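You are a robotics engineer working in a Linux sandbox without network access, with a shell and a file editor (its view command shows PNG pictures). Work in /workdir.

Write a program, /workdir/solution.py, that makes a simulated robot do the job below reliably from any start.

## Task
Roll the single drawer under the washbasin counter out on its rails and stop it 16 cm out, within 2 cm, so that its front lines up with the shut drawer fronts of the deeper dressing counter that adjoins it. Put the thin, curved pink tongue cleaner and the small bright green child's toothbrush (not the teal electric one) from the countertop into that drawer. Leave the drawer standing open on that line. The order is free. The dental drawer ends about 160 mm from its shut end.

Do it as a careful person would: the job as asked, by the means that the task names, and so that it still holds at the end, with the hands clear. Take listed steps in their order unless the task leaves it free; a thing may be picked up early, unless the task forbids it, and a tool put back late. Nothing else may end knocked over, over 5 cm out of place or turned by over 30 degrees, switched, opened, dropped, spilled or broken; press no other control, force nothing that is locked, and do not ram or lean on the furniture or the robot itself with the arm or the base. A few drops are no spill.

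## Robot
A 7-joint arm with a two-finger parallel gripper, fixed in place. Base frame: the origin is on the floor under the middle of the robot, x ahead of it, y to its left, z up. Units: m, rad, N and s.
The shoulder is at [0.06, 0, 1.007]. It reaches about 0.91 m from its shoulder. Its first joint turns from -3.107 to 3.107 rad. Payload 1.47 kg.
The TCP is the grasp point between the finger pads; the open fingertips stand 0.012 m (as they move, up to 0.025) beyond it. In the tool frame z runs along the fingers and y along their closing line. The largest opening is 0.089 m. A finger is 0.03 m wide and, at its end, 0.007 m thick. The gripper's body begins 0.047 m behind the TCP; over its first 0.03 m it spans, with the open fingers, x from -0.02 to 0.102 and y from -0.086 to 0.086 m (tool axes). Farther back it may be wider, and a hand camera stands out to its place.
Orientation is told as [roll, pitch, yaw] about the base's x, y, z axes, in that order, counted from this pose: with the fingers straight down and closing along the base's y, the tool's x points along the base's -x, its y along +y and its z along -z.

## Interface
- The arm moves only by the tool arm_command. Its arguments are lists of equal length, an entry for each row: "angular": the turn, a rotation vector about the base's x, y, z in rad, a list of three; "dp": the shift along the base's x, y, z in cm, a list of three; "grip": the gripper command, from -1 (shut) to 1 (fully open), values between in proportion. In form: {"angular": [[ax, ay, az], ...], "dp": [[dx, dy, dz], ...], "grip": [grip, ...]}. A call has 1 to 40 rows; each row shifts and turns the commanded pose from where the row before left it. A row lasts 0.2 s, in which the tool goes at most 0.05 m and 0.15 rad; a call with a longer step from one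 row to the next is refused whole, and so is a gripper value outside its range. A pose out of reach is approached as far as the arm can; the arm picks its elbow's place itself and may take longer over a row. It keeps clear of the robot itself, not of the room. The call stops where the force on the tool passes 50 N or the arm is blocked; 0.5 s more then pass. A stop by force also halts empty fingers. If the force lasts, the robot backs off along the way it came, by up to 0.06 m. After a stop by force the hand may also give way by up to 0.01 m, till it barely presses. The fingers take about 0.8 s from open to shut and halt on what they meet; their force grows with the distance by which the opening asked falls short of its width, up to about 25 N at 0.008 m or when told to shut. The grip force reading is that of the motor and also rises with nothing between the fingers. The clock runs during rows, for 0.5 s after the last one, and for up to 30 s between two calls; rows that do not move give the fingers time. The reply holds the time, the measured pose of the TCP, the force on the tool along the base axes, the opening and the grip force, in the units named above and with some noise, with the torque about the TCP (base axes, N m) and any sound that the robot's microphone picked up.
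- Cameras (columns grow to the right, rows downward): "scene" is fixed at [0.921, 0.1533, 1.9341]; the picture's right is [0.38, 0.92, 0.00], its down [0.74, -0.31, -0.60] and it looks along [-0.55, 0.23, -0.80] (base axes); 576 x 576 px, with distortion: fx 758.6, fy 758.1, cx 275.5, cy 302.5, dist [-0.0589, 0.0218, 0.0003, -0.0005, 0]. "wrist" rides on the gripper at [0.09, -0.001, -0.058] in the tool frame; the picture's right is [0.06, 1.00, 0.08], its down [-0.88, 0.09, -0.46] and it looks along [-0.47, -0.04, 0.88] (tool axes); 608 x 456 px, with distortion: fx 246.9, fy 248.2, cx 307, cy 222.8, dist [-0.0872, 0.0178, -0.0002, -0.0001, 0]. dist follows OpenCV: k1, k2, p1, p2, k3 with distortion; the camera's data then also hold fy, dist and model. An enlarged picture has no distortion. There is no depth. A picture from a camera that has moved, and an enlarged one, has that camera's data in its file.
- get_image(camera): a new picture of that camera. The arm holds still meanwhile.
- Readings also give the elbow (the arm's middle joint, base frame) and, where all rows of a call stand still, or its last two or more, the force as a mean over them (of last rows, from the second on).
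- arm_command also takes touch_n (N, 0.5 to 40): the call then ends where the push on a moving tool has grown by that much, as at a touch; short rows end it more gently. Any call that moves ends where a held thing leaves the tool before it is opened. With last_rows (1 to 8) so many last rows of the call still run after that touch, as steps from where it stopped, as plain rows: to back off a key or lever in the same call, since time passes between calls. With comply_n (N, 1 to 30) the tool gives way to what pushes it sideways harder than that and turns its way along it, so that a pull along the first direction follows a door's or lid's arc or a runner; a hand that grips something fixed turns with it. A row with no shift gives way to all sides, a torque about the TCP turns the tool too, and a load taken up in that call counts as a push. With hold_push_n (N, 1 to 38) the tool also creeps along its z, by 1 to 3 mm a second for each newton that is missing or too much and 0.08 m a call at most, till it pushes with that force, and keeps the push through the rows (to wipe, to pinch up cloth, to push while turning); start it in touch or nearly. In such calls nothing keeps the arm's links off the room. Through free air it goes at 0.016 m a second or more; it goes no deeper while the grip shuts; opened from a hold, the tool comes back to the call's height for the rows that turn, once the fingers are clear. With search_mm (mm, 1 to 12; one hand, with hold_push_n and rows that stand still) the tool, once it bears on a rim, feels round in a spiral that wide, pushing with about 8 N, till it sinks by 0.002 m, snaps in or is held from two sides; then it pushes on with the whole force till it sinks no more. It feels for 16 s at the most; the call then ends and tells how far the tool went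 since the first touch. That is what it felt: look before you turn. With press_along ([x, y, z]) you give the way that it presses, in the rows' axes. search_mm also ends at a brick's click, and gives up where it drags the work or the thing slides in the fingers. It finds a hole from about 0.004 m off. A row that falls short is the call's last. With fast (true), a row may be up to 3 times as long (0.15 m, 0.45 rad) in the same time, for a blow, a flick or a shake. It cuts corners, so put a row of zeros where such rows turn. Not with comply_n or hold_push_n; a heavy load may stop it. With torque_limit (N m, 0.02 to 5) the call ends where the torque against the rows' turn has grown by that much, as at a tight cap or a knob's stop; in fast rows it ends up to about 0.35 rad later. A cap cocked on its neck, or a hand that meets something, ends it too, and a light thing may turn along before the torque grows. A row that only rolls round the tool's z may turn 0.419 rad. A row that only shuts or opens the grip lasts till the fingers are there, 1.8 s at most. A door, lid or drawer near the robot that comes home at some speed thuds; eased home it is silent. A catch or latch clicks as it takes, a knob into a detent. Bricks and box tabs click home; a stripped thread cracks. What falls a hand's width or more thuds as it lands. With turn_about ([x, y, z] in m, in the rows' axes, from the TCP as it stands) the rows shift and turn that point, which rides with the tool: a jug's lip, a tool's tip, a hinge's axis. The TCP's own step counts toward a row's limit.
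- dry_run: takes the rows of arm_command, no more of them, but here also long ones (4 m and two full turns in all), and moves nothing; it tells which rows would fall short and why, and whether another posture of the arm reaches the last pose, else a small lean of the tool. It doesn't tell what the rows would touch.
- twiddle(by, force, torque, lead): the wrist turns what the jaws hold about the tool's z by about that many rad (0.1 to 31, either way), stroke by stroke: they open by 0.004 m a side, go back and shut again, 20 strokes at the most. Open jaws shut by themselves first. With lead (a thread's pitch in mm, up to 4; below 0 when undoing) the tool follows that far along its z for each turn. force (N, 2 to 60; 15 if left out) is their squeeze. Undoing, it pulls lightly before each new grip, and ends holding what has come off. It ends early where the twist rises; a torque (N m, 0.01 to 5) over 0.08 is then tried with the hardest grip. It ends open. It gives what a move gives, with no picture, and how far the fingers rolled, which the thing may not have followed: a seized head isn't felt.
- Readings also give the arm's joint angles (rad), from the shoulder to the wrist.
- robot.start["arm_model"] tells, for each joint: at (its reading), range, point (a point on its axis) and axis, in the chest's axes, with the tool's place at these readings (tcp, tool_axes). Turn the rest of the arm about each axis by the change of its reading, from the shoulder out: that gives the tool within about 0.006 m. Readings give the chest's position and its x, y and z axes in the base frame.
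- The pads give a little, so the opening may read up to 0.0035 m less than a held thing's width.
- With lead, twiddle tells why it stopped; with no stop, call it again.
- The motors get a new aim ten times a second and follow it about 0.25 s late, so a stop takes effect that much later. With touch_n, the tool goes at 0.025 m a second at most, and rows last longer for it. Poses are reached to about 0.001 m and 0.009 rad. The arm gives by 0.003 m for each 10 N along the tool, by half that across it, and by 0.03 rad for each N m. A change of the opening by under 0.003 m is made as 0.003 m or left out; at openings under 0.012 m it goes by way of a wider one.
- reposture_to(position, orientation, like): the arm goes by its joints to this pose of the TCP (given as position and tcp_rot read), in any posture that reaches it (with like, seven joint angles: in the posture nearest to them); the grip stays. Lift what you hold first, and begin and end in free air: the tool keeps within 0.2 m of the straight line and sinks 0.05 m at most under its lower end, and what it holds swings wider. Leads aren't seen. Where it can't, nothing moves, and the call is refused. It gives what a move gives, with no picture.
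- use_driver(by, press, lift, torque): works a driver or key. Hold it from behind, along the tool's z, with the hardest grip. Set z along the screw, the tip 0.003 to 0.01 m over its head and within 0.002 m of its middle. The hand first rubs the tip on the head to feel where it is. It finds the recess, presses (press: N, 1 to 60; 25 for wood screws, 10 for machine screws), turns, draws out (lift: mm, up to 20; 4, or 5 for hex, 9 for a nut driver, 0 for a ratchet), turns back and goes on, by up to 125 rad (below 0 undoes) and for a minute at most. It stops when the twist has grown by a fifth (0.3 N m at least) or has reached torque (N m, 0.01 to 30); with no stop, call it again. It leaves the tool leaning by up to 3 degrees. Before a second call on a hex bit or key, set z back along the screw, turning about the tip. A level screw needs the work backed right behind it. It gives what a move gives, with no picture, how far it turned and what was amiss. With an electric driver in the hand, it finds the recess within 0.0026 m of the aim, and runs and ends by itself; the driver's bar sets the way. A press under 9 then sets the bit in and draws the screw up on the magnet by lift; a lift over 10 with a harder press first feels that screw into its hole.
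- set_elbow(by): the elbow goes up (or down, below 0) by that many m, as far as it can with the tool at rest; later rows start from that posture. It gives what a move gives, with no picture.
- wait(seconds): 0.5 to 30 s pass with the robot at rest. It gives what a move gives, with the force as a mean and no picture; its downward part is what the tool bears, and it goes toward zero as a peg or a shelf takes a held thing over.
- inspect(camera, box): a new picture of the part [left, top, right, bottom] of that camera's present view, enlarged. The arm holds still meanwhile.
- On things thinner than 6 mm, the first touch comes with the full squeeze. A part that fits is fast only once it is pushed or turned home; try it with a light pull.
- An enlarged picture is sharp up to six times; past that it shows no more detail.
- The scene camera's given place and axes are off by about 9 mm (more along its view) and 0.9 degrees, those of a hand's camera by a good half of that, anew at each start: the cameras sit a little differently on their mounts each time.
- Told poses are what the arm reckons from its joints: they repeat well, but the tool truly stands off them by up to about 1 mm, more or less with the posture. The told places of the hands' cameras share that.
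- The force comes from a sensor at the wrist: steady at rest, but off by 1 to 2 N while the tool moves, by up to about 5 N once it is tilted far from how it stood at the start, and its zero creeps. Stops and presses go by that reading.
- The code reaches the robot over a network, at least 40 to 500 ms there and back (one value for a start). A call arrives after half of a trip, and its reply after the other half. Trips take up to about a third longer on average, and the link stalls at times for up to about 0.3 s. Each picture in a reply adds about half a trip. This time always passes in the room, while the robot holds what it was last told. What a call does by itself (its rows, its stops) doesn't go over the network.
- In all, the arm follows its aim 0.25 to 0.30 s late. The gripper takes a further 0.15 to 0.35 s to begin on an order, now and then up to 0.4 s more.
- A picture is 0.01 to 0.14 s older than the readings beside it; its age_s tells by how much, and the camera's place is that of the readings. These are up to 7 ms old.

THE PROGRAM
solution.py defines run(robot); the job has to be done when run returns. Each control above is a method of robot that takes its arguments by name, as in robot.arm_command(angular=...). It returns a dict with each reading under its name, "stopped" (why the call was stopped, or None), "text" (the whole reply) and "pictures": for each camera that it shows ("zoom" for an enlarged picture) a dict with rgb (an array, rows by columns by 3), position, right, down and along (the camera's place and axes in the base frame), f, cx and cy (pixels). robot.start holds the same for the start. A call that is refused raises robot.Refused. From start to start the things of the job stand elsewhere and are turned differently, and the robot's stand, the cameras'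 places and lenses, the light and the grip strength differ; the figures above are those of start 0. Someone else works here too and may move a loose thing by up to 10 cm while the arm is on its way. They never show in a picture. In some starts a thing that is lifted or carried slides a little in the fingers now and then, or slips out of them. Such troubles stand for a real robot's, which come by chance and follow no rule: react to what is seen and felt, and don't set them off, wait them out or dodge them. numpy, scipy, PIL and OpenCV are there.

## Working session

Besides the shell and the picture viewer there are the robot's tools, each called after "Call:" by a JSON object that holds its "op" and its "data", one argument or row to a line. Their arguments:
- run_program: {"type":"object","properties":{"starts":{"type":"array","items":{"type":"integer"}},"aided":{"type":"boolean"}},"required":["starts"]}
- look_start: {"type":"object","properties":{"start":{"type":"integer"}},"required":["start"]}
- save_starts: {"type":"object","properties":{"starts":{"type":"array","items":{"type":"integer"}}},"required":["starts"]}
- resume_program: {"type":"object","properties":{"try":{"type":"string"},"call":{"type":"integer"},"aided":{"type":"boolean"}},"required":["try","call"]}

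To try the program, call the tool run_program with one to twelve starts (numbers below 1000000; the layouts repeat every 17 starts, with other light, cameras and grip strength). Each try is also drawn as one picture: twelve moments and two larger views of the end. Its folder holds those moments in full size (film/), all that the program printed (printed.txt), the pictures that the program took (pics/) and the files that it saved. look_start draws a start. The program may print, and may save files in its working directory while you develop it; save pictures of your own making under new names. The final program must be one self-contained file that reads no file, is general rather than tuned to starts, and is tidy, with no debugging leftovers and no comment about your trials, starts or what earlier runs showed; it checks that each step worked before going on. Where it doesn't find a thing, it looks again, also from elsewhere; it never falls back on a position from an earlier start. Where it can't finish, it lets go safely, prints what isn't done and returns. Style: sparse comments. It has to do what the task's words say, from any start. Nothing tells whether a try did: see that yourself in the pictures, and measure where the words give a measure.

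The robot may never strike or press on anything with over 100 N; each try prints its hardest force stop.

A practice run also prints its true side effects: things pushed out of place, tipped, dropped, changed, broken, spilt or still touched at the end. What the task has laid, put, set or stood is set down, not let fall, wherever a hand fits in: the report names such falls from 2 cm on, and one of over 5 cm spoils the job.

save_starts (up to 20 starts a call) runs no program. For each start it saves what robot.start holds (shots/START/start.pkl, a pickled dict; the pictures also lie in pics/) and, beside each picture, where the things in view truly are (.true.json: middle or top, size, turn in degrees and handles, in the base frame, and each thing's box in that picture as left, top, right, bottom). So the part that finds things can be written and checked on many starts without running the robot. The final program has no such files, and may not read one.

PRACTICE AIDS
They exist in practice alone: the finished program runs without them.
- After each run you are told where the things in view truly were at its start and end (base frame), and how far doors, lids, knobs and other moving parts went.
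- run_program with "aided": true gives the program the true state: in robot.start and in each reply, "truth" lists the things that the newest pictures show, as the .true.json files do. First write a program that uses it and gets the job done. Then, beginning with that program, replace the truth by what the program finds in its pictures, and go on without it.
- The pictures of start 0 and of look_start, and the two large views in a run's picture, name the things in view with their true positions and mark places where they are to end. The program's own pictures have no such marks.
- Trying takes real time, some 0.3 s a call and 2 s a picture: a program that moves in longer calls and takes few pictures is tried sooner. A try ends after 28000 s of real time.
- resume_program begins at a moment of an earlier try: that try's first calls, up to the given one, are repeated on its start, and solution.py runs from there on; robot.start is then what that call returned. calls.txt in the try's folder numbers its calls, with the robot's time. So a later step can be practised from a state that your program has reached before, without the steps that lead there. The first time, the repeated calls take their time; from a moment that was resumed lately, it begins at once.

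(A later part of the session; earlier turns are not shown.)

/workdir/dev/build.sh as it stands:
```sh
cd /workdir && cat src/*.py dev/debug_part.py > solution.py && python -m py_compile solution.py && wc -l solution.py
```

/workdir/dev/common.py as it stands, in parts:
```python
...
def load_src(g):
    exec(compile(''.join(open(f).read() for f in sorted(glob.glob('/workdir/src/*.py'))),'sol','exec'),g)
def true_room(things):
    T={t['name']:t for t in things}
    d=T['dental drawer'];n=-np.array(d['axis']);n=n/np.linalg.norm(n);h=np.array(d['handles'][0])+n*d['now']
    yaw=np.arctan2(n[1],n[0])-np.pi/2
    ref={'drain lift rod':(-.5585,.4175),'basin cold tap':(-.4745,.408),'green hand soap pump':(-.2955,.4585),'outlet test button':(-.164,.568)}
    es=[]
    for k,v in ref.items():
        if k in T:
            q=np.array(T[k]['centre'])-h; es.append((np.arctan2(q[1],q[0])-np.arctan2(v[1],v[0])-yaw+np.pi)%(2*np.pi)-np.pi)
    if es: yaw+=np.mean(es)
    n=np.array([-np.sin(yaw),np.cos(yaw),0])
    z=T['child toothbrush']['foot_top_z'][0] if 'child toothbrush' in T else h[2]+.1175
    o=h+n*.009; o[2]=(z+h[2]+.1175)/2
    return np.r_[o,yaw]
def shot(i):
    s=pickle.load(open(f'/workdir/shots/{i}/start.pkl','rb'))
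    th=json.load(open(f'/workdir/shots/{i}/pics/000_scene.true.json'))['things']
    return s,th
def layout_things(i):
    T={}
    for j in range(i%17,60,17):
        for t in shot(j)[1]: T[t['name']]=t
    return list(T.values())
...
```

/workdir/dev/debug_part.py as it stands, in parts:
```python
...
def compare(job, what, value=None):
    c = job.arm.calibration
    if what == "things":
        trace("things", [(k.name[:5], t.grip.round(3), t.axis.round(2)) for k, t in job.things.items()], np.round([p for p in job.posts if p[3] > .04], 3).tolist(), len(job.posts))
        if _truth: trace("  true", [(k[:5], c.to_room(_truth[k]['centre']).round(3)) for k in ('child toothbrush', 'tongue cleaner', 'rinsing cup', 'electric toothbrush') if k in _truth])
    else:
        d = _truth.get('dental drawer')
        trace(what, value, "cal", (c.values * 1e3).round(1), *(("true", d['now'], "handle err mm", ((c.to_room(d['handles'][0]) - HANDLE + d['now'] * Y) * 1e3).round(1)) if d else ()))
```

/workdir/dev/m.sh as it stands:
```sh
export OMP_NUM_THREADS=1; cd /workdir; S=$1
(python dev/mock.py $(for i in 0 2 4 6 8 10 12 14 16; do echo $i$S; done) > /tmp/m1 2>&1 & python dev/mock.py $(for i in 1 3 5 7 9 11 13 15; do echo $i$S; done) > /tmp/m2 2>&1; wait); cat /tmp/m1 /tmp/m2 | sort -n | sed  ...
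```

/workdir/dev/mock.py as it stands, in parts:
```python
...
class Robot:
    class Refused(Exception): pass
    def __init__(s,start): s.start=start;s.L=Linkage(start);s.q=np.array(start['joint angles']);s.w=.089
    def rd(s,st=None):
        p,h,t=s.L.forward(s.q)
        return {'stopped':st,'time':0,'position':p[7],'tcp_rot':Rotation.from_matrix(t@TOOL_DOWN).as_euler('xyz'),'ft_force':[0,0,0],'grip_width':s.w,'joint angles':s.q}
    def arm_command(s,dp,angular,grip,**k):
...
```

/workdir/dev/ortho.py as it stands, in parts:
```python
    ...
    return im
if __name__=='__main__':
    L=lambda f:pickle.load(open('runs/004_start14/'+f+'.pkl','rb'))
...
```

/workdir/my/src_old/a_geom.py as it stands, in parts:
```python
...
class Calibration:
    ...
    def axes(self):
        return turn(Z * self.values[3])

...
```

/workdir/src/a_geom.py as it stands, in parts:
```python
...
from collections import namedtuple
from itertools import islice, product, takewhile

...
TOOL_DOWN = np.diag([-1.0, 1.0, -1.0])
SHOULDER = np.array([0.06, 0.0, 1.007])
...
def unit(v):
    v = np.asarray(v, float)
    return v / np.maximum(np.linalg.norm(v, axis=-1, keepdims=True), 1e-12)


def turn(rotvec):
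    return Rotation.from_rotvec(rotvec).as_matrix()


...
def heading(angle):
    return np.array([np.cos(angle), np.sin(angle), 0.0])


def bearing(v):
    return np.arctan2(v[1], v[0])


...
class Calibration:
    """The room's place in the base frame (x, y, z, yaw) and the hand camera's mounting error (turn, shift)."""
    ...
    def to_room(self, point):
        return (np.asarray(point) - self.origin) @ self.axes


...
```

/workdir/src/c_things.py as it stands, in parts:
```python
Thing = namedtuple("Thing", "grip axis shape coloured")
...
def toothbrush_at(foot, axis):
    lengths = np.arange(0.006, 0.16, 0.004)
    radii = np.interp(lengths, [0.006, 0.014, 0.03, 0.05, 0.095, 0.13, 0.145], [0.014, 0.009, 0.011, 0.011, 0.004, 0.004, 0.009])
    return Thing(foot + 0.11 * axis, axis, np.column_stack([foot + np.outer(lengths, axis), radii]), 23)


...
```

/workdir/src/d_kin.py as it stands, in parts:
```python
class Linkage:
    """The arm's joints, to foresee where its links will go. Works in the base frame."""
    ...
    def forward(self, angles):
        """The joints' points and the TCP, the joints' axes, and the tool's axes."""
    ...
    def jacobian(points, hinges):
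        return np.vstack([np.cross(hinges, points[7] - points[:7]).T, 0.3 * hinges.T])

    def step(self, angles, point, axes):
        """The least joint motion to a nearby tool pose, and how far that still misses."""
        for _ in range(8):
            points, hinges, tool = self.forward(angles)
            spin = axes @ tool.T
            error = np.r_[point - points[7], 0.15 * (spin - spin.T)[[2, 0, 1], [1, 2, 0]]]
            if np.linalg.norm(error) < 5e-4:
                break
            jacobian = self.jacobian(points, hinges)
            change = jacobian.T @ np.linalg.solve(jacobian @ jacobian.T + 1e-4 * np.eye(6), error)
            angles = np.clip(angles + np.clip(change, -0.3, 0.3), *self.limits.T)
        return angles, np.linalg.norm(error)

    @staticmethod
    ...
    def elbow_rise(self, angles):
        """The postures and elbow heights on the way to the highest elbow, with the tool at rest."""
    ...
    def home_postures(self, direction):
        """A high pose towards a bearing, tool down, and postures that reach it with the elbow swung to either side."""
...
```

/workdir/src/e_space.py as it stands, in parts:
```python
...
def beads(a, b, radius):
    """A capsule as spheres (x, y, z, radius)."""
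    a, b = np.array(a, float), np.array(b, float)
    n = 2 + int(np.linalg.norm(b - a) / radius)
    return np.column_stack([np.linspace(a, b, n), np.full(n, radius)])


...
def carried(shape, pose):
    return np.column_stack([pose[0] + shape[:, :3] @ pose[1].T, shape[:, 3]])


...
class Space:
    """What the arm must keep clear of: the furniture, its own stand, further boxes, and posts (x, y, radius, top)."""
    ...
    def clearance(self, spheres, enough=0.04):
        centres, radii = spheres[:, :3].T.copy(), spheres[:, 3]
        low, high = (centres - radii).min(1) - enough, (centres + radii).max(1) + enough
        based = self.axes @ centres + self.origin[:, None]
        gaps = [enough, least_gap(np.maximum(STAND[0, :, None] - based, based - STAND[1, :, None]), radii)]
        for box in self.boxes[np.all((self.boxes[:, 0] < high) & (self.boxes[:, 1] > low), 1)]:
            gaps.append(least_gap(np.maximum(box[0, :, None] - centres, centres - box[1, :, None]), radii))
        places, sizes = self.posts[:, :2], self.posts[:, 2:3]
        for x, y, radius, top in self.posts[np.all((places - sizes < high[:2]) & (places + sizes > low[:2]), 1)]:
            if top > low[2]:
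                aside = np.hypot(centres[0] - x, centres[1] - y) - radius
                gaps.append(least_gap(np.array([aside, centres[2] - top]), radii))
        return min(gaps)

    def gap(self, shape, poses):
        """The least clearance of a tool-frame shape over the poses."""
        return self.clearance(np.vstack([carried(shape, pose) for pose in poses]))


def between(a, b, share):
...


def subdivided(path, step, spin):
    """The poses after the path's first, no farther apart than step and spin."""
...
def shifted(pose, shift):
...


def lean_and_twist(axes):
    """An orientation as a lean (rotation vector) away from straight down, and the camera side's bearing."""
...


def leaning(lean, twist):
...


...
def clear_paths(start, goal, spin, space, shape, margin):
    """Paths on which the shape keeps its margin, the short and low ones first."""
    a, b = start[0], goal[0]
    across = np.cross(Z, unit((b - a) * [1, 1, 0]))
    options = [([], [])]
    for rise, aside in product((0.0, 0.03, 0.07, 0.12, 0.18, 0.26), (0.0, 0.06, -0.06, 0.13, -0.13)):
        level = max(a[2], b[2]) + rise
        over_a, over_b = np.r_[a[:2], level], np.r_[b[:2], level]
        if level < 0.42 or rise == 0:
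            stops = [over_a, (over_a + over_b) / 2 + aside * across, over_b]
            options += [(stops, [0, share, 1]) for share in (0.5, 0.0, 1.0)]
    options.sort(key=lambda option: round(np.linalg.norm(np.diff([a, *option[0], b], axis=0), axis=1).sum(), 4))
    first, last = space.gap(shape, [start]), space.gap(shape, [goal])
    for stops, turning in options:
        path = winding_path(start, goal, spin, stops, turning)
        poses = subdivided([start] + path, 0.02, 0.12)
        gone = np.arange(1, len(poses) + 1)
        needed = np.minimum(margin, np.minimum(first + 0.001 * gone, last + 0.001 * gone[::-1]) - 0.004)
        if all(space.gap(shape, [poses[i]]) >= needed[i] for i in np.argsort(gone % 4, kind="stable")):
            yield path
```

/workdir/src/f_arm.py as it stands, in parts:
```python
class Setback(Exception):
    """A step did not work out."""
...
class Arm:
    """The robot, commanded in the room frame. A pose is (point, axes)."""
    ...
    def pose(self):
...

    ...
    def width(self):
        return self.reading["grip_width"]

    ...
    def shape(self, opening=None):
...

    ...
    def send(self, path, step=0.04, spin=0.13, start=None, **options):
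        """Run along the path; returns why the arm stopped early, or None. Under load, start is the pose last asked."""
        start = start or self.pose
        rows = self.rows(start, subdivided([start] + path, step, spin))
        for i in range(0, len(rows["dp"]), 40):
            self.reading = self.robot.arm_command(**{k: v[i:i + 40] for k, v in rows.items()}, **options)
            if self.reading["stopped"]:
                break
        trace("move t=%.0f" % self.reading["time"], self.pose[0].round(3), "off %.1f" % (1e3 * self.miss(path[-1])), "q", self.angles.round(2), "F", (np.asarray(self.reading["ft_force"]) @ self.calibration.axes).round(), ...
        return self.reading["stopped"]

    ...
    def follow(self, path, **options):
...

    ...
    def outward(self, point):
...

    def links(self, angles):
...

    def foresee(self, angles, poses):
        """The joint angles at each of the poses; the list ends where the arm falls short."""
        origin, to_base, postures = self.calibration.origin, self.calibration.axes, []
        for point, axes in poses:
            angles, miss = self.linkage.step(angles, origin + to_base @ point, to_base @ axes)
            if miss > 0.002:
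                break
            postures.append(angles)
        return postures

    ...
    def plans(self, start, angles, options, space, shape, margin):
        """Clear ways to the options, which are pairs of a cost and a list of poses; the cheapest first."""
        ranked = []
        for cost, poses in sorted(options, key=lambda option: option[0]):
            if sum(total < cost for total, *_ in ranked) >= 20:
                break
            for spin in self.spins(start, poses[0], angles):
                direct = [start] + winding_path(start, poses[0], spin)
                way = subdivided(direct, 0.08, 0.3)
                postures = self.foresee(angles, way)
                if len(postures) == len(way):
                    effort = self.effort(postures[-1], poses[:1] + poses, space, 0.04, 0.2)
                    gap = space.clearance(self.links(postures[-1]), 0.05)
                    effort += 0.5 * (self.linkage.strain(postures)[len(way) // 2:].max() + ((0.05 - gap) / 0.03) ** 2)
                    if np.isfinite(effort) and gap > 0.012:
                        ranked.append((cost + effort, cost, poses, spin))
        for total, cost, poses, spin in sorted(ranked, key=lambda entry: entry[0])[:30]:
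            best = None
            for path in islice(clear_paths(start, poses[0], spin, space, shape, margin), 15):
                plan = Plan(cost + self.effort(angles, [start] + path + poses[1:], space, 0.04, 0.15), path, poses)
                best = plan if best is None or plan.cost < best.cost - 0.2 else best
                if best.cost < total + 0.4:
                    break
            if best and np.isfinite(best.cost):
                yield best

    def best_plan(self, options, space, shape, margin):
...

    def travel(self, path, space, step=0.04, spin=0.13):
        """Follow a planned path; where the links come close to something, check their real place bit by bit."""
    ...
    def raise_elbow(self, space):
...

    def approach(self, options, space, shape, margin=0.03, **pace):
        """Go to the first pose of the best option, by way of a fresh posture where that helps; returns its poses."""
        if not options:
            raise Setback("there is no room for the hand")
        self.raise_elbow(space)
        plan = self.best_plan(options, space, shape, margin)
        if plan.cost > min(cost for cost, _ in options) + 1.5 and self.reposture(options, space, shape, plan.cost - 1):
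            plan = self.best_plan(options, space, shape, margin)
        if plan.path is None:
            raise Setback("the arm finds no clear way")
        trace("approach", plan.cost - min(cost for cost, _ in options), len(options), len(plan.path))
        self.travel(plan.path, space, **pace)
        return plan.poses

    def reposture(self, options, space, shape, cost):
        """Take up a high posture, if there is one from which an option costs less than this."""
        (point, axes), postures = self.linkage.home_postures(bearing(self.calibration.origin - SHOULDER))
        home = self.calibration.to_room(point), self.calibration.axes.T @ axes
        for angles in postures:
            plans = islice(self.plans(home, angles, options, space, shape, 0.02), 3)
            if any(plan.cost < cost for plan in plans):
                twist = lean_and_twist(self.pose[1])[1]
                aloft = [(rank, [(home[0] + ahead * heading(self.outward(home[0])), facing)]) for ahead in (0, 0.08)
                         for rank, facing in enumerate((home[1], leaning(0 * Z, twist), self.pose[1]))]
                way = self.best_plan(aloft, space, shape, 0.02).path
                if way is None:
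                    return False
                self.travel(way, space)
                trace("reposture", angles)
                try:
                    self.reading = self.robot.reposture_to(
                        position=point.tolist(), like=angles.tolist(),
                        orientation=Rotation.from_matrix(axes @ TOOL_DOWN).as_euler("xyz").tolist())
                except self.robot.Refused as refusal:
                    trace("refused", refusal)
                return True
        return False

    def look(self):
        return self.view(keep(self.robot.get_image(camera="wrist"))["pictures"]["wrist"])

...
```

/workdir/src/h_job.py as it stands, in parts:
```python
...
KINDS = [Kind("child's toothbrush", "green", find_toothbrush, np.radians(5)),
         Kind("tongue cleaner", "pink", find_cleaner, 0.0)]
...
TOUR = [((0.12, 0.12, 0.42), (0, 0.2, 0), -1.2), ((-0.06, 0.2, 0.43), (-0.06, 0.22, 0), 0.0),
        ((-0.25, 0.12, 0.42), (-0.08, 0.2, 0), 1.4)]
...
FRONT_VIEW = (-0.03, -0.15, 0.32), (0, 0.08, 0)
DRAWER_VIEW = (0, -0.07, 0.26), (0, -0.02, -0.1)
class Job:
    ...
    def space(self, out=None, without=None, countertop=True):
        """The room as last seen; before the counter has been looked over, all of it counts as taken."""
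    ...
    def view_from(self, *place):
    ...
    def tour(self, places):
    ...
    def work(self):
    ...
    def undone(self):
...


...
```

```bash
cd /workdir && awk '/^picture 6/{f=1} f' runs/012_start1/trace.txt | cut -c1-330 | uniq -c | head -30; echo; grep -c "^dry" runs/012_start1/trace.txt; grep -B14 -A3 "SETBACK" runs/012_start30/trace.txt | sed 's/q \[[^]]*\]//' | cut -c1-170; grep -A1 "^things\|^aim" runs/012_start30/trace.txt | cut -c1-260
```

```text
      1 picture 6
      1 stripe 0.0047 0.189
      1 bar 0.0026 0.002
      1 drawer 0.002 cal [ 456.8  223.1  796.4 5490.9   -2.5    9.4    1.2    1.8   -1.2    5.6] true 0.0 handle err mm [-0.4 -2.9 -0.4]
      1 move t=21 [-0.045 -0.032  0.169] off 0.4 q [ 0.74 -0.2   0.12  2.34 -0.62  1.07  2.24] F [0. 0. 0.] 0.022  
      1 dry 11 every row is in reach
      1 approach 1.4365 53 6
      1 move t=29 [ 0.038 -0.057 -0.006] off 2.0 q [ 0.78  0.39 -0.81  2.5   1.58  1.23  2.4 ] F [ 0. -1.  0.] 0.022  
      1 move t=30 [ 0.035 -0.056 -0.077] off 1.5 q [ 0.69  0.66 -0.69  2.42  1.75  1.34  2.26] F [ 0. -0.  0.] 0.022  
      1 move t=34 [ 0.006 -0.017 -0.111] off 1.4 q [ 0.72  0.75 -0.57  2.34  1.89  1.28  2.25] F [ 0.  0. -0.] 0.022  
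      1 move t=36 [ 0.006 -0.018 -0.111] off 1.9 q [ 0.72  0.75 -0.57  2.34  1.89  1.28  2.25] F [ 0. -3.  0.] 0.0085  
      1 move t=39 [ 0.006 -0.066 -0.111] off 2.6 q [ 0.69  0.73 -0.62  2.46  1.86  1.33  2.15] F [0. 3. 0.] 0.0085  
      1 move t=42 [ 0.006 -0.196 -0.111] off 3.2 q [ 0.55  0.76 -0.76  2.66  1.66  1.47  1.89] F [2. 2. 0.] 0.0085  
      1 move t=43 [ 0.006 -0.196 -0.11 ] off 2.1 q [ 0.55  0.76 -0.76  2.65  1.65  1.48  1.9 ] F [-0.  0. -0.] 0.0216  
      1 move t=44 [ 0.021 -0.214 -0.094] off 0.9 q [ 0.52  0.72 -0.84  2.66  1.55  1.49  1.91] F [ 0. -0. -0.] 0.022  
      1 SETBACK the arm finds no clear way
      1 picture 7

6
things [('tongu', array([-0.168,  0.171,  0.004]), array([-0.3 ,  0.96,  0.  ]))] [[-0.052, 0.216, 0.038, 0.096], [0.136, 0.371, 0.039, 0.195], [-0.146, 0.318, 0.018, 0.1
  true [('child', array([-0.083, -0.048, -0.151])), ('tongu', array([-0.184,  0.176,  0.005])), ('rinsi', array([-0.052,  0.216,  0.043])), ('elect', array([-0.146,  0.31
move t=191 [0.052 0.145 0.341] off 0.6  F [1. 0. 0.] 0.0263  
dry 4 every row is in reach
approach 0.0922 63 2
move t=195 [-0.169  0.17   0.085] off 0.9  F [ 1. -0.  1.] 0.0263  
picture 22
aim 0.698 0.698 0.001 0.0
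move t=198 [-0.169  0.17   0.037] off 1.2  F [1. 0. 1.] 0.026  
move t=201 [-0.169  0.17   0.025] off 12.2  F [ 1. -0.  1.] 0.026 stopped in row 11: the force on the tool changed by as much as was asked; the commanded pose now lies on
move t=202 [-0.169  0.17   0.025] off 0.3  F [1. 0. 0.] 0.0263  
picture 23
move t=205 [-0.169  0.17   0.025] off 0.9  F [ 1. -0.  1.] 0.0045  
move t=206 [-0.169  0.17   0.051] off 0.6  F [ 0. -0.  0.] 0.0 stopped in row 4: the held thing left the tool; the commanded pose is now the measured one 
SETBACK the arm did not get through (stopped in row 4: the held thing left the tool; the commanded pose is now the measured one)
picture 24
move t=208 [-0.169  0.17   0.051] off 0.1  F [ 1. -0.  0.] 0.016  
dry 2 every row is in reach
things [('child', array([0.188, 0.133, 0.11 ]), array([0., 0., 1.])), ('tongu', array([-0.169,  0.171,  0.004]), array([-0.29,  0.96,  0.  ]))] [[-0.052, 0.218, 0.038, 0.091], [0.136, 0.37, 0.039, 0.195], [-0.146, 0.317, 0.018, 0.15], [-0.146, 0.317, 0.012, 0.
  true [('child', array([0.188, 0.132, 0.082])), ('tongu', array([-0.184,  0.177,  0.005])), ('rinsi', array([-0.052,  0.216,  0.043])), ('elect', array([-0.146,  0.316,  0.072]))]
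--
things [('child', array([0.188, 0.134, 0.11 ]), array([0., 0., 1.])), ('tongu', array([-0.169,  0.171,  0.004]), array([-0.29,  0.96,  0.  ]))] [[-0.052, 0.216, 0.038, 0.096], [0.136, 0.371, 0.039, 0.195], [-0.146, 0.318, 0.018, 0.15], [-0.146, 0.318, 0.012, 0
  true [('child', array([0.189, 0.133, 0.082])), ('tongu', array([-0.184,  0.176,  0.005])), ('rinsi', array([-0.052,  0.216,  0.043])), ('elect', array([-0.146,  0.316,  0.072]))]
--
aim 0.8711 0.8711 0.0 0.0
move t=135 [0.181 0.133 0.118] off 1.5 q [ 1.08  0.8  -0.49  1.31 -0.53  1.06 -1.43] F [1. 0. 1.] 0.0403  
--
things [('tongu', array([-0.168,  0.171,  0.004]), array([-0.3 ,  0.96,  0.  ]))] [[-0.052, 0.216, 0.038, 0.096], [0.136, 0.371, 0.039, 0.195], [-0.146, 0.318, 0.018, 0.15], [-0.146, 0.318, 0.012, 0.23]] 50
  true [('child', array([-0.083, -0.048, -0.151])), ('tongu', array([-0.184,  0.176,  0.005])), ('rinsi', array([-0.052,  0.216,  0.043])), ('elect', array([-0.146,  0.316,  0.072]))]
--
aim 0.698 0.698 0.001 0.0
move t=198 [-0.169  0.17   0.037] off 1.2 q [ 1.31  1.06 -0.58  0.89  0.52  1.31  2.83] F [1. 0. 1.] 0.026  
--
things [('tongu', array([-0.166,  0.173,  0.004]), array([-0.34,  0.94, -0.  ]))] [[-0.052, 0.216, 0.038, 0.096], [0.135, 0.37, 0.039, 0.195], [-0.146, 0.318, 0.018, 0.15], [-0.146, 0.318, 0.012, 0.23]] 50
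  true [('child', array([-0.083, -0.048, -0.151])), ('tongu', array([-0.181,  0.176,  0.004])), ('rinsi', array([-0.052,  0.216,  0.043])), ('elect', array([-0.146,  0.316,  0.072]))]
--
aim 0.7001 0.7001 0.0 0.0
move t=235 [-0.166  0.173  0.037] off 1.1 q [ 1.17  1.03 -0.29  0.87  0.26  1.28 -0.26] F [ 1. -0.  0.] 0.0263  
--
things [] [[-0.052, 0.216, 0.04, 0.091], [0.136, 0.371, 0.039, 0.195], [-0.146, 0.318, 0.018, 0.15], [-0.146, 0.318, 0.012, 0.23]] 50
  true [('child', array([-0.083, -0.048, -0.151])), ('tongu', array([ 0.093, -0.07 , -0.142])), ('rinsi', array([-0.052,  0.216,  0.043])), ('elect', array([-0.146,  0.316,  0.072]))]
--
things [] [[-0.052, 0.216, 0.038, 0.091], [0.134, 0.365, 0.039, 0.195], [-0.146, 0.318, 0.018, 0.15], [-0.146, 0.318, 0.012, 0.23]] 52
  true [('child', array([-0.083, -0.048, -0.151])), ('tongu', array([ 0.093, -0.07 , -0.142])), ('rinsi', array([-0.052,  0.216,  0.043])), ('elect', array([-0.146,  0.316,  0.072]))]
```

```bash
cd /workdir && cat > dev/t.py <<'E'
from mock import *
s,_=shot(1);arm=Arm(Robot(s));P=pickle.load(open('runs/012_start1/v07.pkl','rb'));arm.calibration=Calibration(P['cal'])
arm.robot.q=np.array([ 0.52,0.72,-0.84,2.66,1.55,1.49,1.91]);arm.robot.w=.022;arm.reading=arm.robot.rd()
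sp=Space(arm.calibration,.179);sh=arm.shape()
for h in np.arange(0,.25,.03):
    p=shifted(arm.pose,h*Z);q=arm.foresee(arm.angles,subdivided([arm.pose,p],.02,1));S=carried(sh,p);g=[sp.clearance(x[None]) for x in S];L=arm.links(q[-1]);gl=[sp.clearance(x[None],.1) for x in L]
    print(p[0],'hand %.3f'%min(g),S[np.argmin(g)],'links %.3f'%min(gl),np.argmin(gl),L[np.argmin(gl)][:3],q[-1].round(2))
print(P['reading']['joint angles'],arm.calibration.to_room(P['reading']['position']))
E
python dev/t.py
```

```text
[ 0.0207 -0.2135 -0.0944] hand 0.022 [ 0.0213 -0.1797 -0.0995  0.    ] links 0.100 0 [-0.061  -0.1871  0.3733] [ 0.52  0.72 -0.84  2.66  1.55  1.49  1.91]
[ 0.0207 -0.2135 -0.0644] hand 0.022 [ 0.0213 -0.1797 -0.0695  0.    ] links 0.100 0 [-0.0755 -0.2083  0.406 ] [ 0.6   0.59 -0.95  2.71  1.47  1.45  1.98]
[ 0.0207 -0.2135 -0.0344] hand 0.022 [ 0.0213 -0.1797 -0.0395  0.    ] links 0.100 0 [-0.0905 -0.2406  0.4412] [ 0.7   0.43 -1.09  2.76  1.37  1.38  2.08]
[ 0.0207 -0.2135 -0.0044] hand 0.038 [ 0.0213 -0.1842 -0.0148  0.    ] links 0.100 0 [-0.1016 -0.2994  0.4819] [ 0.88  0.2  -1.31  2.8   1.22  1.25  2.21]
[ 0.0207 -0.2135  0.0256] hand 0.040 [ 0.0258 -0.1902  0.0202  0.    ] links 0.100 0 [-0.0874 -0.4695  0.5131] [ 0.79 -0.37 -1.3   2.88  0.78  0.87  2.6 ]
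[ 0.0207 -0.2135  0.0556] hand 0.040 [ 0.0258 -0.1902  0.0502  0.    ] links 0.100 0 [-0.123  -0.4907  0.5119] [ 0.52 -0.45 -1.04  2.89  0.7   0.93  2.73]
[ 0.0207 -0.2135  0.0856] hand 0.040 [ 0.0258 -0.1902  0.0802  0.    ] links 0.100 0 [-0.1495 -0.5269  0.5019] [ 0.42 -0.6  -0.96  2.9   0.58  0.97  2.9 ]
[ 0.0207 -0.2135  0.1156] hand 0.040 [ 0.0258 -0.1902  0.1102  0.    ] links 0.100 0 [-0.1773 -0.5394  0.4936] [ 0.32 -0.68 -0.84  2.88  0.55  1.05  3.  ]
[ 0.0207 -0.2135  0.1456] hand 0.040 [ 0.0258 -0.1902  0.1402  0.    ] links 0.100 0 [-0.1831 -0.5494  0.4886] [ 0.32 -0.72 -0.83  2.88  0.52  1.06  3.05]
[0.522, 0.716, -0.843, 2.663, 1.55, 1.487, 1.906] [ 0.021  -0.2136 -0.0937]
```

```bash
cd /workdir && python - <<'E'
s=open('src/e_space.py').read()
a=s.index("    across = np.cross(Z, unit((b - a) * [1, 1, 0]))");b=s.index("    first, last = space.gap")
s=s[:a]+'''    across = np.cross(Z, unit((b - a) * [1, 1, 0]))
    detours = [[a + first * Z, b + last * Z] for first, last in product((0.0, 0.05, 0.11, 0.17), repeat=2)
               if min(a[2] + first, b[2] + last) < max(a[2], b[2]) + 0.001]
    for rise, aside in product((0.0, 0.03, 0.07, 0.12, 0.18, 0.26), (0.0, 0.06, -0.06, 0.13, -0.13)):
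        level = max(a[2], b[2]) + rise
        over_a, over_b = np.r_[a[:2], level], np.r_[b[:2], level]
        detours.append([over_a, (over_a + over_b) / 2 + aside * across, over_b])
    options = []
    for stops in detours:
        gone = np.cumsum(np.linalg.norm(np.diff([a, *stops, b], axis=0), axis=1) + 1e-6)
        if max(stop[2] for stop in stops) < max(a[2], b[2], 0.42) + 0.001:
            late_or_early = [[0, 0.5, 1], [0, 0, 1], [0, 1, 1]] if len(stops) == 3 else [[0, 1]]
            options += [(round(gone[-1], 4), stops, turning) for turning in (gone[:-1] / gone[-1], *late_or_early)]
'''+s[b:]
s=s.replace("    for stops, turning in options:\n","    for _, stops, turning in sorted(options, key=lambda option: option[0]):\n")
open('src/e_space.py','w').write(s)

s=open('src/d_kin.py').read()
s=s.replace('''            jacobian = self.jacobian(points, hinges)
            change''','''            jacobian = self.jacobian(points, hinges) * free
            change''')
s=s.replace('''        for _ in range(8):
            points, hinges, tool''','''        free = np.ones(7, bool)
        for _ in range(8):
            points, hinges, tool''')
s=s.replace('''*self.limits.T)
''','''*self.limits.T)
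            free &= np.all(angles != self.limits.T, 0)
''')
open('src/d_kin.py','w').write(s)

s=open('src/f_arm.py').read()
s=s.replace('''            angles, miss = self.linkage.step(angles, origin + to_base @ point, to_base @ axes)
            if miss > 0.002:
                break
''','''            before, (angles, miss) = angles, self.linkage.step(angles, origin + to_base @ point, to_base @ axes)
            if miss > 0.002 or np.abs(angles - before).max() > 1.3:
                break
''')
s=s.replace("clear_paths(start, poses[0], spin, space, shape, margin), 15)","clear_paths(start, poses[0], spin, space, shape, margin), 24)")
a=s.index("    def approach(");b=s.index("    def look(")
s=s[:a]+'''    def approach(self, options, space, shape, margin=0.03, **pace):
        """Go to the first pose of the best option, by way of a fresh posture where that helps; returns its poses."""
        if not options:
            raise Setback("there is no room for the hand")
        self.raise_elbow(space)
        plan = self.best_plan(options, space, shape, margin)
        if plan.cost > min(cost for cost, _ in options) + 1.5 and self.reposture(options, space, shape, plan.cost - 1):
            plan = self.best_plan(options, space, shape, margin)
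        if plan.path is None:
            plan = self.best_plan(options, space, shape, 0.008)
        if plan.path is None:
            raise Setback("the arm finds no clear way")
        trace("approach", plan.cost - min(cost for cost, _ in options), len(options), len(plan.path))
        self.travel(plan.path, space, **pace)
        return plan.poses

    def reposture(self, options, space, shape, cost):
        """Take up a high posture, if there is one from which an option costs less than this."""
        (point, axes), postures = self.linkage.home_postures(bearing(self.calibration.origin - SHOULDER))
        home = self.calibration.to_room(point), self.calibration.axes.T @ axes
        for angles in postures:
            if any(plan.cost < cost for plan in islice(self.plans(home, angles, options, space, shape, 0.015), 3)):
                trace("reposture", angles)
                if self.climb(home, space, shape):
                    with suppress(self.robot.Refused):
                        self.reading = self.robot.reposture_to(
                            position=point.tolist(), like=angles.tolist(),
                            orientation=Rotation.from_matrix(axes @ TOOL_DOWN).as_euler("xyz").tolist())
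                        trace("repostured", self.angles, self.reading["stopped"])
                return True
        return False

    def climb(self, home, space, shape):
        """Work the hand up to the home pose's place, in stages if need be; tells whether it got there."""
        for _ in range(3):
            (point, axes), (lean, twist) = self.pose, lean_and_twist(self.pose[1])
            places = [home[0]] + [point + up * Z + out * heading(self.outward(point))
                                  for up, out in product((0.05, 0.12, 0.2), (-0.08, 0, 0.08))]
            facings = home[1], leaning(0 * lean, twist), leaning(lean / 2, twist), axes
            stages = [(40 * np.linalg.norm(place - home[0]) + rank, [(place, facing)])
                      for place, (rank, facing) in product(places, enumerate(facings))
                      if space.gap(shape, [(place, facing)]) > 0.02]
            plan = self.best_plan(stages, space, shape, 0.015)
            if plan.path is None:
                return False
            self.travel(plan.path, space)
            if np.linalg.norm(self.pose[0] - home[0]) < 0.03:
                return True
        return False

'''+s[b:]
open('src/f_arm.py','w').write(s)
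s=open('src/a_geom.py').read()
s=s.replace("from itertools","from contextlib import suppress\nfrom itertools")
open('src/a_geom.py','w').write(s)
E
cat > dev/mock.py <<'E'
from common import *
load_src(globals())
VERB=os.environ.get('V')
log=[]
_print=print
def trace(*a):
    if a[0]=='approach': n=sys._getframe(2).f_code.co_name;log.append(dict(view_from='v',pull_handle='H',shift_front='F',pick='P',lay='L').get(n,n)+("%.1f "%a[1] if a[1]>.7 else ''))
    if a[0]=='reposture': log.append(' REPO ')
    if a[0]=='SETBACK': log.append(f' [{a[1]}] ')
    if VERB: _print(*a)
snap=compare=lambda *a:None
class Robot:
    class Refused(Exception): pass
    def __init__(s,start): s.start=start;s.L=Linkage(start);s.q=np.array(start['joint angles']);s.w=.089
    def rd(s,st=None):
        p,h,t=s.L.forward(s.q)
        return {'stopped':st,'time':0,'position':p[7],'tcp_rot':Rotation.from_matrix(t@TOOL_DOWN).as_euler('xyz'),'ft_force':[0,0,0],'grip_width':s.w,'joint angles':s.q}
    def arm_command(s,dp,angular,grip,**k):
        p,h,t=s.L.forward(s.q);p=p[7]
        for d,a,g in zip(dp,angular,grip):
            assert np.linalg.norm(d)<=5 and np.linalg.norm(a)<=.15
            p=p+np.array(d)/100;t=turn(a)@t;s.q,m=s.L.step(s.q,p,t);w=(g+1)/2*.089
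            if w>0:s.w=w
            elif s.w>.02: s.w=.017 if abs(s.w-.036)<1e-3 else .008
        return s.rd()
    def set_elbow(s,by):
        w=list(s.L.elbow_rise(s.q));s.q=[q for q,h in w if h<=w[0][1]+by+1e-6][-1];return s.rd()
    def dry_run(s,**k): return {'text':'every row is in reach'}
    def reposture_to(s,position,orientation,like): s.q=np.array(like);return s.rd()
def touch(arm,path): arm.send([between(arm.pose,path[-1],.5)]);return True
Arm.touch=touch;Arm.look=lambda s:None
def cleaner_at(p,a):
    sh=np.vstack([[[*(p-.06*a),.007]],beads(p-.06*a,p+.045*a,.003),beads(p+.045*a,p+.065*a+.025*np.cross(Z,a),.003)]);return Thing(p,a,sh,len(sh))
class Mock(Job):
    def __init__(s,i,seed=None):
        st,_=shot(i);th=layout_things(i);T={t['name']:t for t in th};super().__init__(Robot(st));c=s.cal=Calibration(true_room(th))
        L=lambda k,d:c.to_room(T[k]['centre'])[:2] if k in T else np.array(d)
        cup=L('rinsing cup',{12:(-.035,.22),13:(-.052,.216)}.get(i,(-.05,.25)));el=(-.19,.343) if i==12 else (-.145,.317)
        s.P=[(*cup,.039,.105),(*el,.018,.15),(*el,.012,.23),(.136,.37,.039,.195),(.115,.12,.05,.035)]
        foot=np.r_[L('child toothbrush',0),0];b=toothbrush_at(foot,Z);k=cleaner_at(np.array([-.168,.172,.004]),heading(np.radians(108)))
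        if seed is not None:
            r=np.random.default_rng(seed*17+i);sp=Space(c,0,posts=s.P,countertop=False);k0=k
            while 1:
                f=foot+heading(r.uniform(0,7))*r.uniform(.03,.1);k=cleaner_at(k0.grip+heading(r.uniform(0,7))*r.uniform(.03,.1),heading(np.radians(108+r.uniform(-30,30))))
                b=toothbrush_at(f,Z) if seed%2 else toothbrush_at(f+.01*Z,heading(r.uniform(0,7)))
                if all(sp.clearance(t.shape)>.012 and t.shape[:,1].min()>.015 and t.shape[:,0].max()<.21 for t in(b,k)) and np.linalg.norm(b.shape[:,None,:3]-k.shape[:,:3],axis=2).min()>.03: break
        s.T=dict(zip(KINDS,(b,k)))
    def locate_room(s):
        arm=s.arm;arm.follow([shifted(arm.pose,max(1.11-arm.pose[0][2],0)*Z)]);arm.calibration=s.cal;s.tour(TOUR);s.view_from(*FRONT_VIEW);s.take_stock(0)
    def take_stock(s,v): s.posts=s.P;s.things={k:t for k,t in s.T.items() if k not in s.stowed}
    def measure_drawer(s): s.view_from(*DRAWER_VIEW);s.out_measured=True
    def aim(s,*a): return np.zeros(3)
    def regauge(s,kind,load): return load
    def lay(s,kind,load): s.load=load;super().lay(kind,load)
    def seen_in_drawer(s,kind): x=carried(s.load.shape,s.arm.pose)[:s.load.coloured,0];s.stowed[kind]=x.min(),x.max();log.append('x%.0f '%(100*x.mean()));return True
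if __name__=='__main__':
  print=lambda *a:None
  for a in sys.argv[1:]:
    log.clear();t=time.time();j=Mock(*map(int,a.split(':')))
    try: j.work();r=''
    except Setback as e: r=str(e)
    _print(a,'FAIL' if j.undone() else 'ok',r,''.join(log)[:230],'%.0fs'%(time.time()-t),flush=True)
E
sed -i 's/ | sed.*//' dev/m.sh; bash dev/m.sh | cut -c1-150; timeout 500 bash dev/m.sh :1
```

```text
0 ok  vvvvvHvvvvPLx-11 vvvvPLx9 vFv 5s
1 ok  vvvvvH1.7 v0.8 vvvPL1.1 x-11 vvvvPLx9 vFv 8s
2 ok  vvvvvHvvvvPLx11 vvvvPLx-9 vFv 5s
3 ok  vvvvvHvvvvPLx-11 vvvvPLx9 vFv 6s
4 ok  vvvvvHvvvvPLx11 vvvvPLx-9 vFv 5s
5 ok  vvvvvH2.2 vFvvvvPLx11 vvvvPLx-9 vFv 9s
6 ok  vvvvvHvvvvPL0.7 x-11 vvvvPLx9 vFv 5s
7 ok  vvvvvHvvvvPLx-11 vvvvPLx9 vFv 5s
8 ok  vvvvvHvvvvPLx-11 vvvvPLx9 vFv 5s
9 ok  vvvvvHvvvvPLx-11 vvvvPLx9 vFv 5s
10 ok  vvvvvHvvvvPLx11 vvvvPLx-9 vFv 5s
11 ok  vvvvvH0.7 vvvvPLx11 vvvvPLx-9 vFv 5s
12 ok  vvvvvHvvvvPLx-11 vvvvPLx9 vFv 6s
13 ok  vvvvv REPO H1.7 vFvvvvPLx11 vvvvPLx-9 vFv 7s
14 ok  vvvvvHvvvvPLx-11 vvvvPLx9 vFv 6s
15 ok  vvvvvHvvvvPL0.9 x-11 vvvvPLx9 vFv 6s
16 ok  vvvv1.1 vH1.3 vFvvvvPLx11 vvvvPL0.7 x-9 vFv 7s
0:1 ok  vvvvvHvvvvPLx-11 vvvvPLx9 vFv 6s
1:1 ok  vvvvvH1.7 v0.8 vvvPL1.5 x-11 vvvvPL0.7 x9 vFv 10s
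2:1 ok  vvvvvHvvvvPLx-11 vvvvPLx9 vFv 6s
3:1 ok  vvvvvHvvvvPLx11 vvvvPLx-9 vFv 5s
4:1 ok  vvvvvHvvvvPLx11 vvvvPLx-9 vFv 6s
5:1 ok  vvvvvH2.2 vFvvvvP1.0 Lx-11 vvvvPLx9 vFv 9s
6:1 FAIL  vvvvv [there is no room for the hand] v [there is no room for the hand] v [there is no room for the hand] v [there is no room for the hand] v [there is no room for the hand] v [there is no room for the hand] v [there is no room fo 5s
7:1 ok  vvvvvHvvvvPLx-11 vvvvPLx9 vFv 6s
8:1 ok  vvvvvHvvvvPLx-11 vvvvPLx9 vFv 5s
9:1 ok  vvvvvHvvvvPLx-11 vvvvPLx9 vFv 5s
10:1 ok  vvvvvHvvvvPLx11 vvvvPLx-9 vFv 5s
11:1 ok  vvvvvH0.7 vvvvPLx11 vvvvPLx-9 vFv 6s
12:1 ok  vvvvvHvvvvPLx11 vvvvPLx-9 vFv 5s
13:1 ok  vvvvv REPO H1.7 vFvvvvPLx11 vvvvPLx-9 vFv 7s
14:1 ok  vvvvvHvvvvPLx-11 vvvvPLx9 vFv 5s
15:1 ok  vvvvvHvvvvPL0.9 x-11 vvvvPLx9 vFv 5s
16:1 FAIL  vvvv1.1 vH1.3 vFvvvv [the arm finds no clear way] vvv [the arm finds no clear way] vvv [the arm finds no clear way] vvv [the arm finds no clear way] vvv [the arm finds no clear way] vvv [the arm finds no clear way] vvv [the arm fi 9s
```

```bash
cd /workdir && python - <<'E'
s=open('src/e_space.py').read()
s=s.replace("np.array([aside, centres[2] - top])","np.array([aside, np.maximum(centres[2] - top, -0.03 - centres[2])])")
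open('src/e_space.py','w').write(s)
E
timeout 550 bash dev/m.sh :2 | cut -c1-170; bash dev/build.sh
```

```text
0:2 ok  vvvvvHvvvvP0.7 Lx11 vvvvPLx-9 vFv 5s
1:2 FAIL  vvvvvH1.7 v0.8 vvv [the arm finds no clear way] vvv [the arm finds no clear way] vvv [the arm finds no clear way] vvv [the arm finds no clear way] vvv [the arm 
2:2 ok  vvvvvHvvvvPLx4 vvvvPLx-9 vFv 5s
3:2 FAIL  vvvvvHvvvv [there is no room for the hand] vvv [there is no room for the hand] vvv [there is no room for the hand] vvv [there is no room for the hand] vvv [ther
4:2 ok  vvvvvHvvvvPLx11 vvvvPLx-9 vFv 6s
5:2 FAIL  vvvvvH2.2 vFvvvv [there is no room for the hand] vvv [there is no room for the hand] vvv [there is no room for the hand] vvv [there is no room for the hand] vvv
6:2 ok  vvvvvHvvvvPLx11 vvvvPLx-9 vFv 5s
7:2 ok  vvvvvHvvvvP0.7 Lx11 vvvvPLx-9 vFv 6s
8:2 ok  vvvvvHvvvvPLx11 vvvvPLx-9 vFv 5s
9:2 ok  vvvvvHvvvvPLx11 vvvvPLx-9 vFv 5s
10:2 FAIL  vvvvvHvvvvPLx11 vvvv [there is no room for the hand] vvv [there is no room for the hand] vvv [there is no room for the hand] vvv [there is no room for the hand
11:2 ok  vvvvvH0.7 vvvvPLx11 vvvvPLx-9 vFv 5s
12:2 ok  vvvvvHvvvvPLx11 vvvvPLx-9 vFv 6s
13:2 ok  vvvvv REPO H1.7 vFvvvvPLx4 vvvvPLx-9 vFv 7s
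14:2 ok  vvvvvHvvvvPLx11 vvvvPLx-9 vFv 6s
15:2 ok  vvvvvHvvvvP2.1 Lx4 vvvvPLx-9 vFv 7s
16:2 FAIL  vvvv1.1 vH1.3 vFvvvv [there is no room for the hand] vvv [there is no room for the hand] vvv [there is no room for the hand] vvv [there is no room for the hand
1346 solution.py
```

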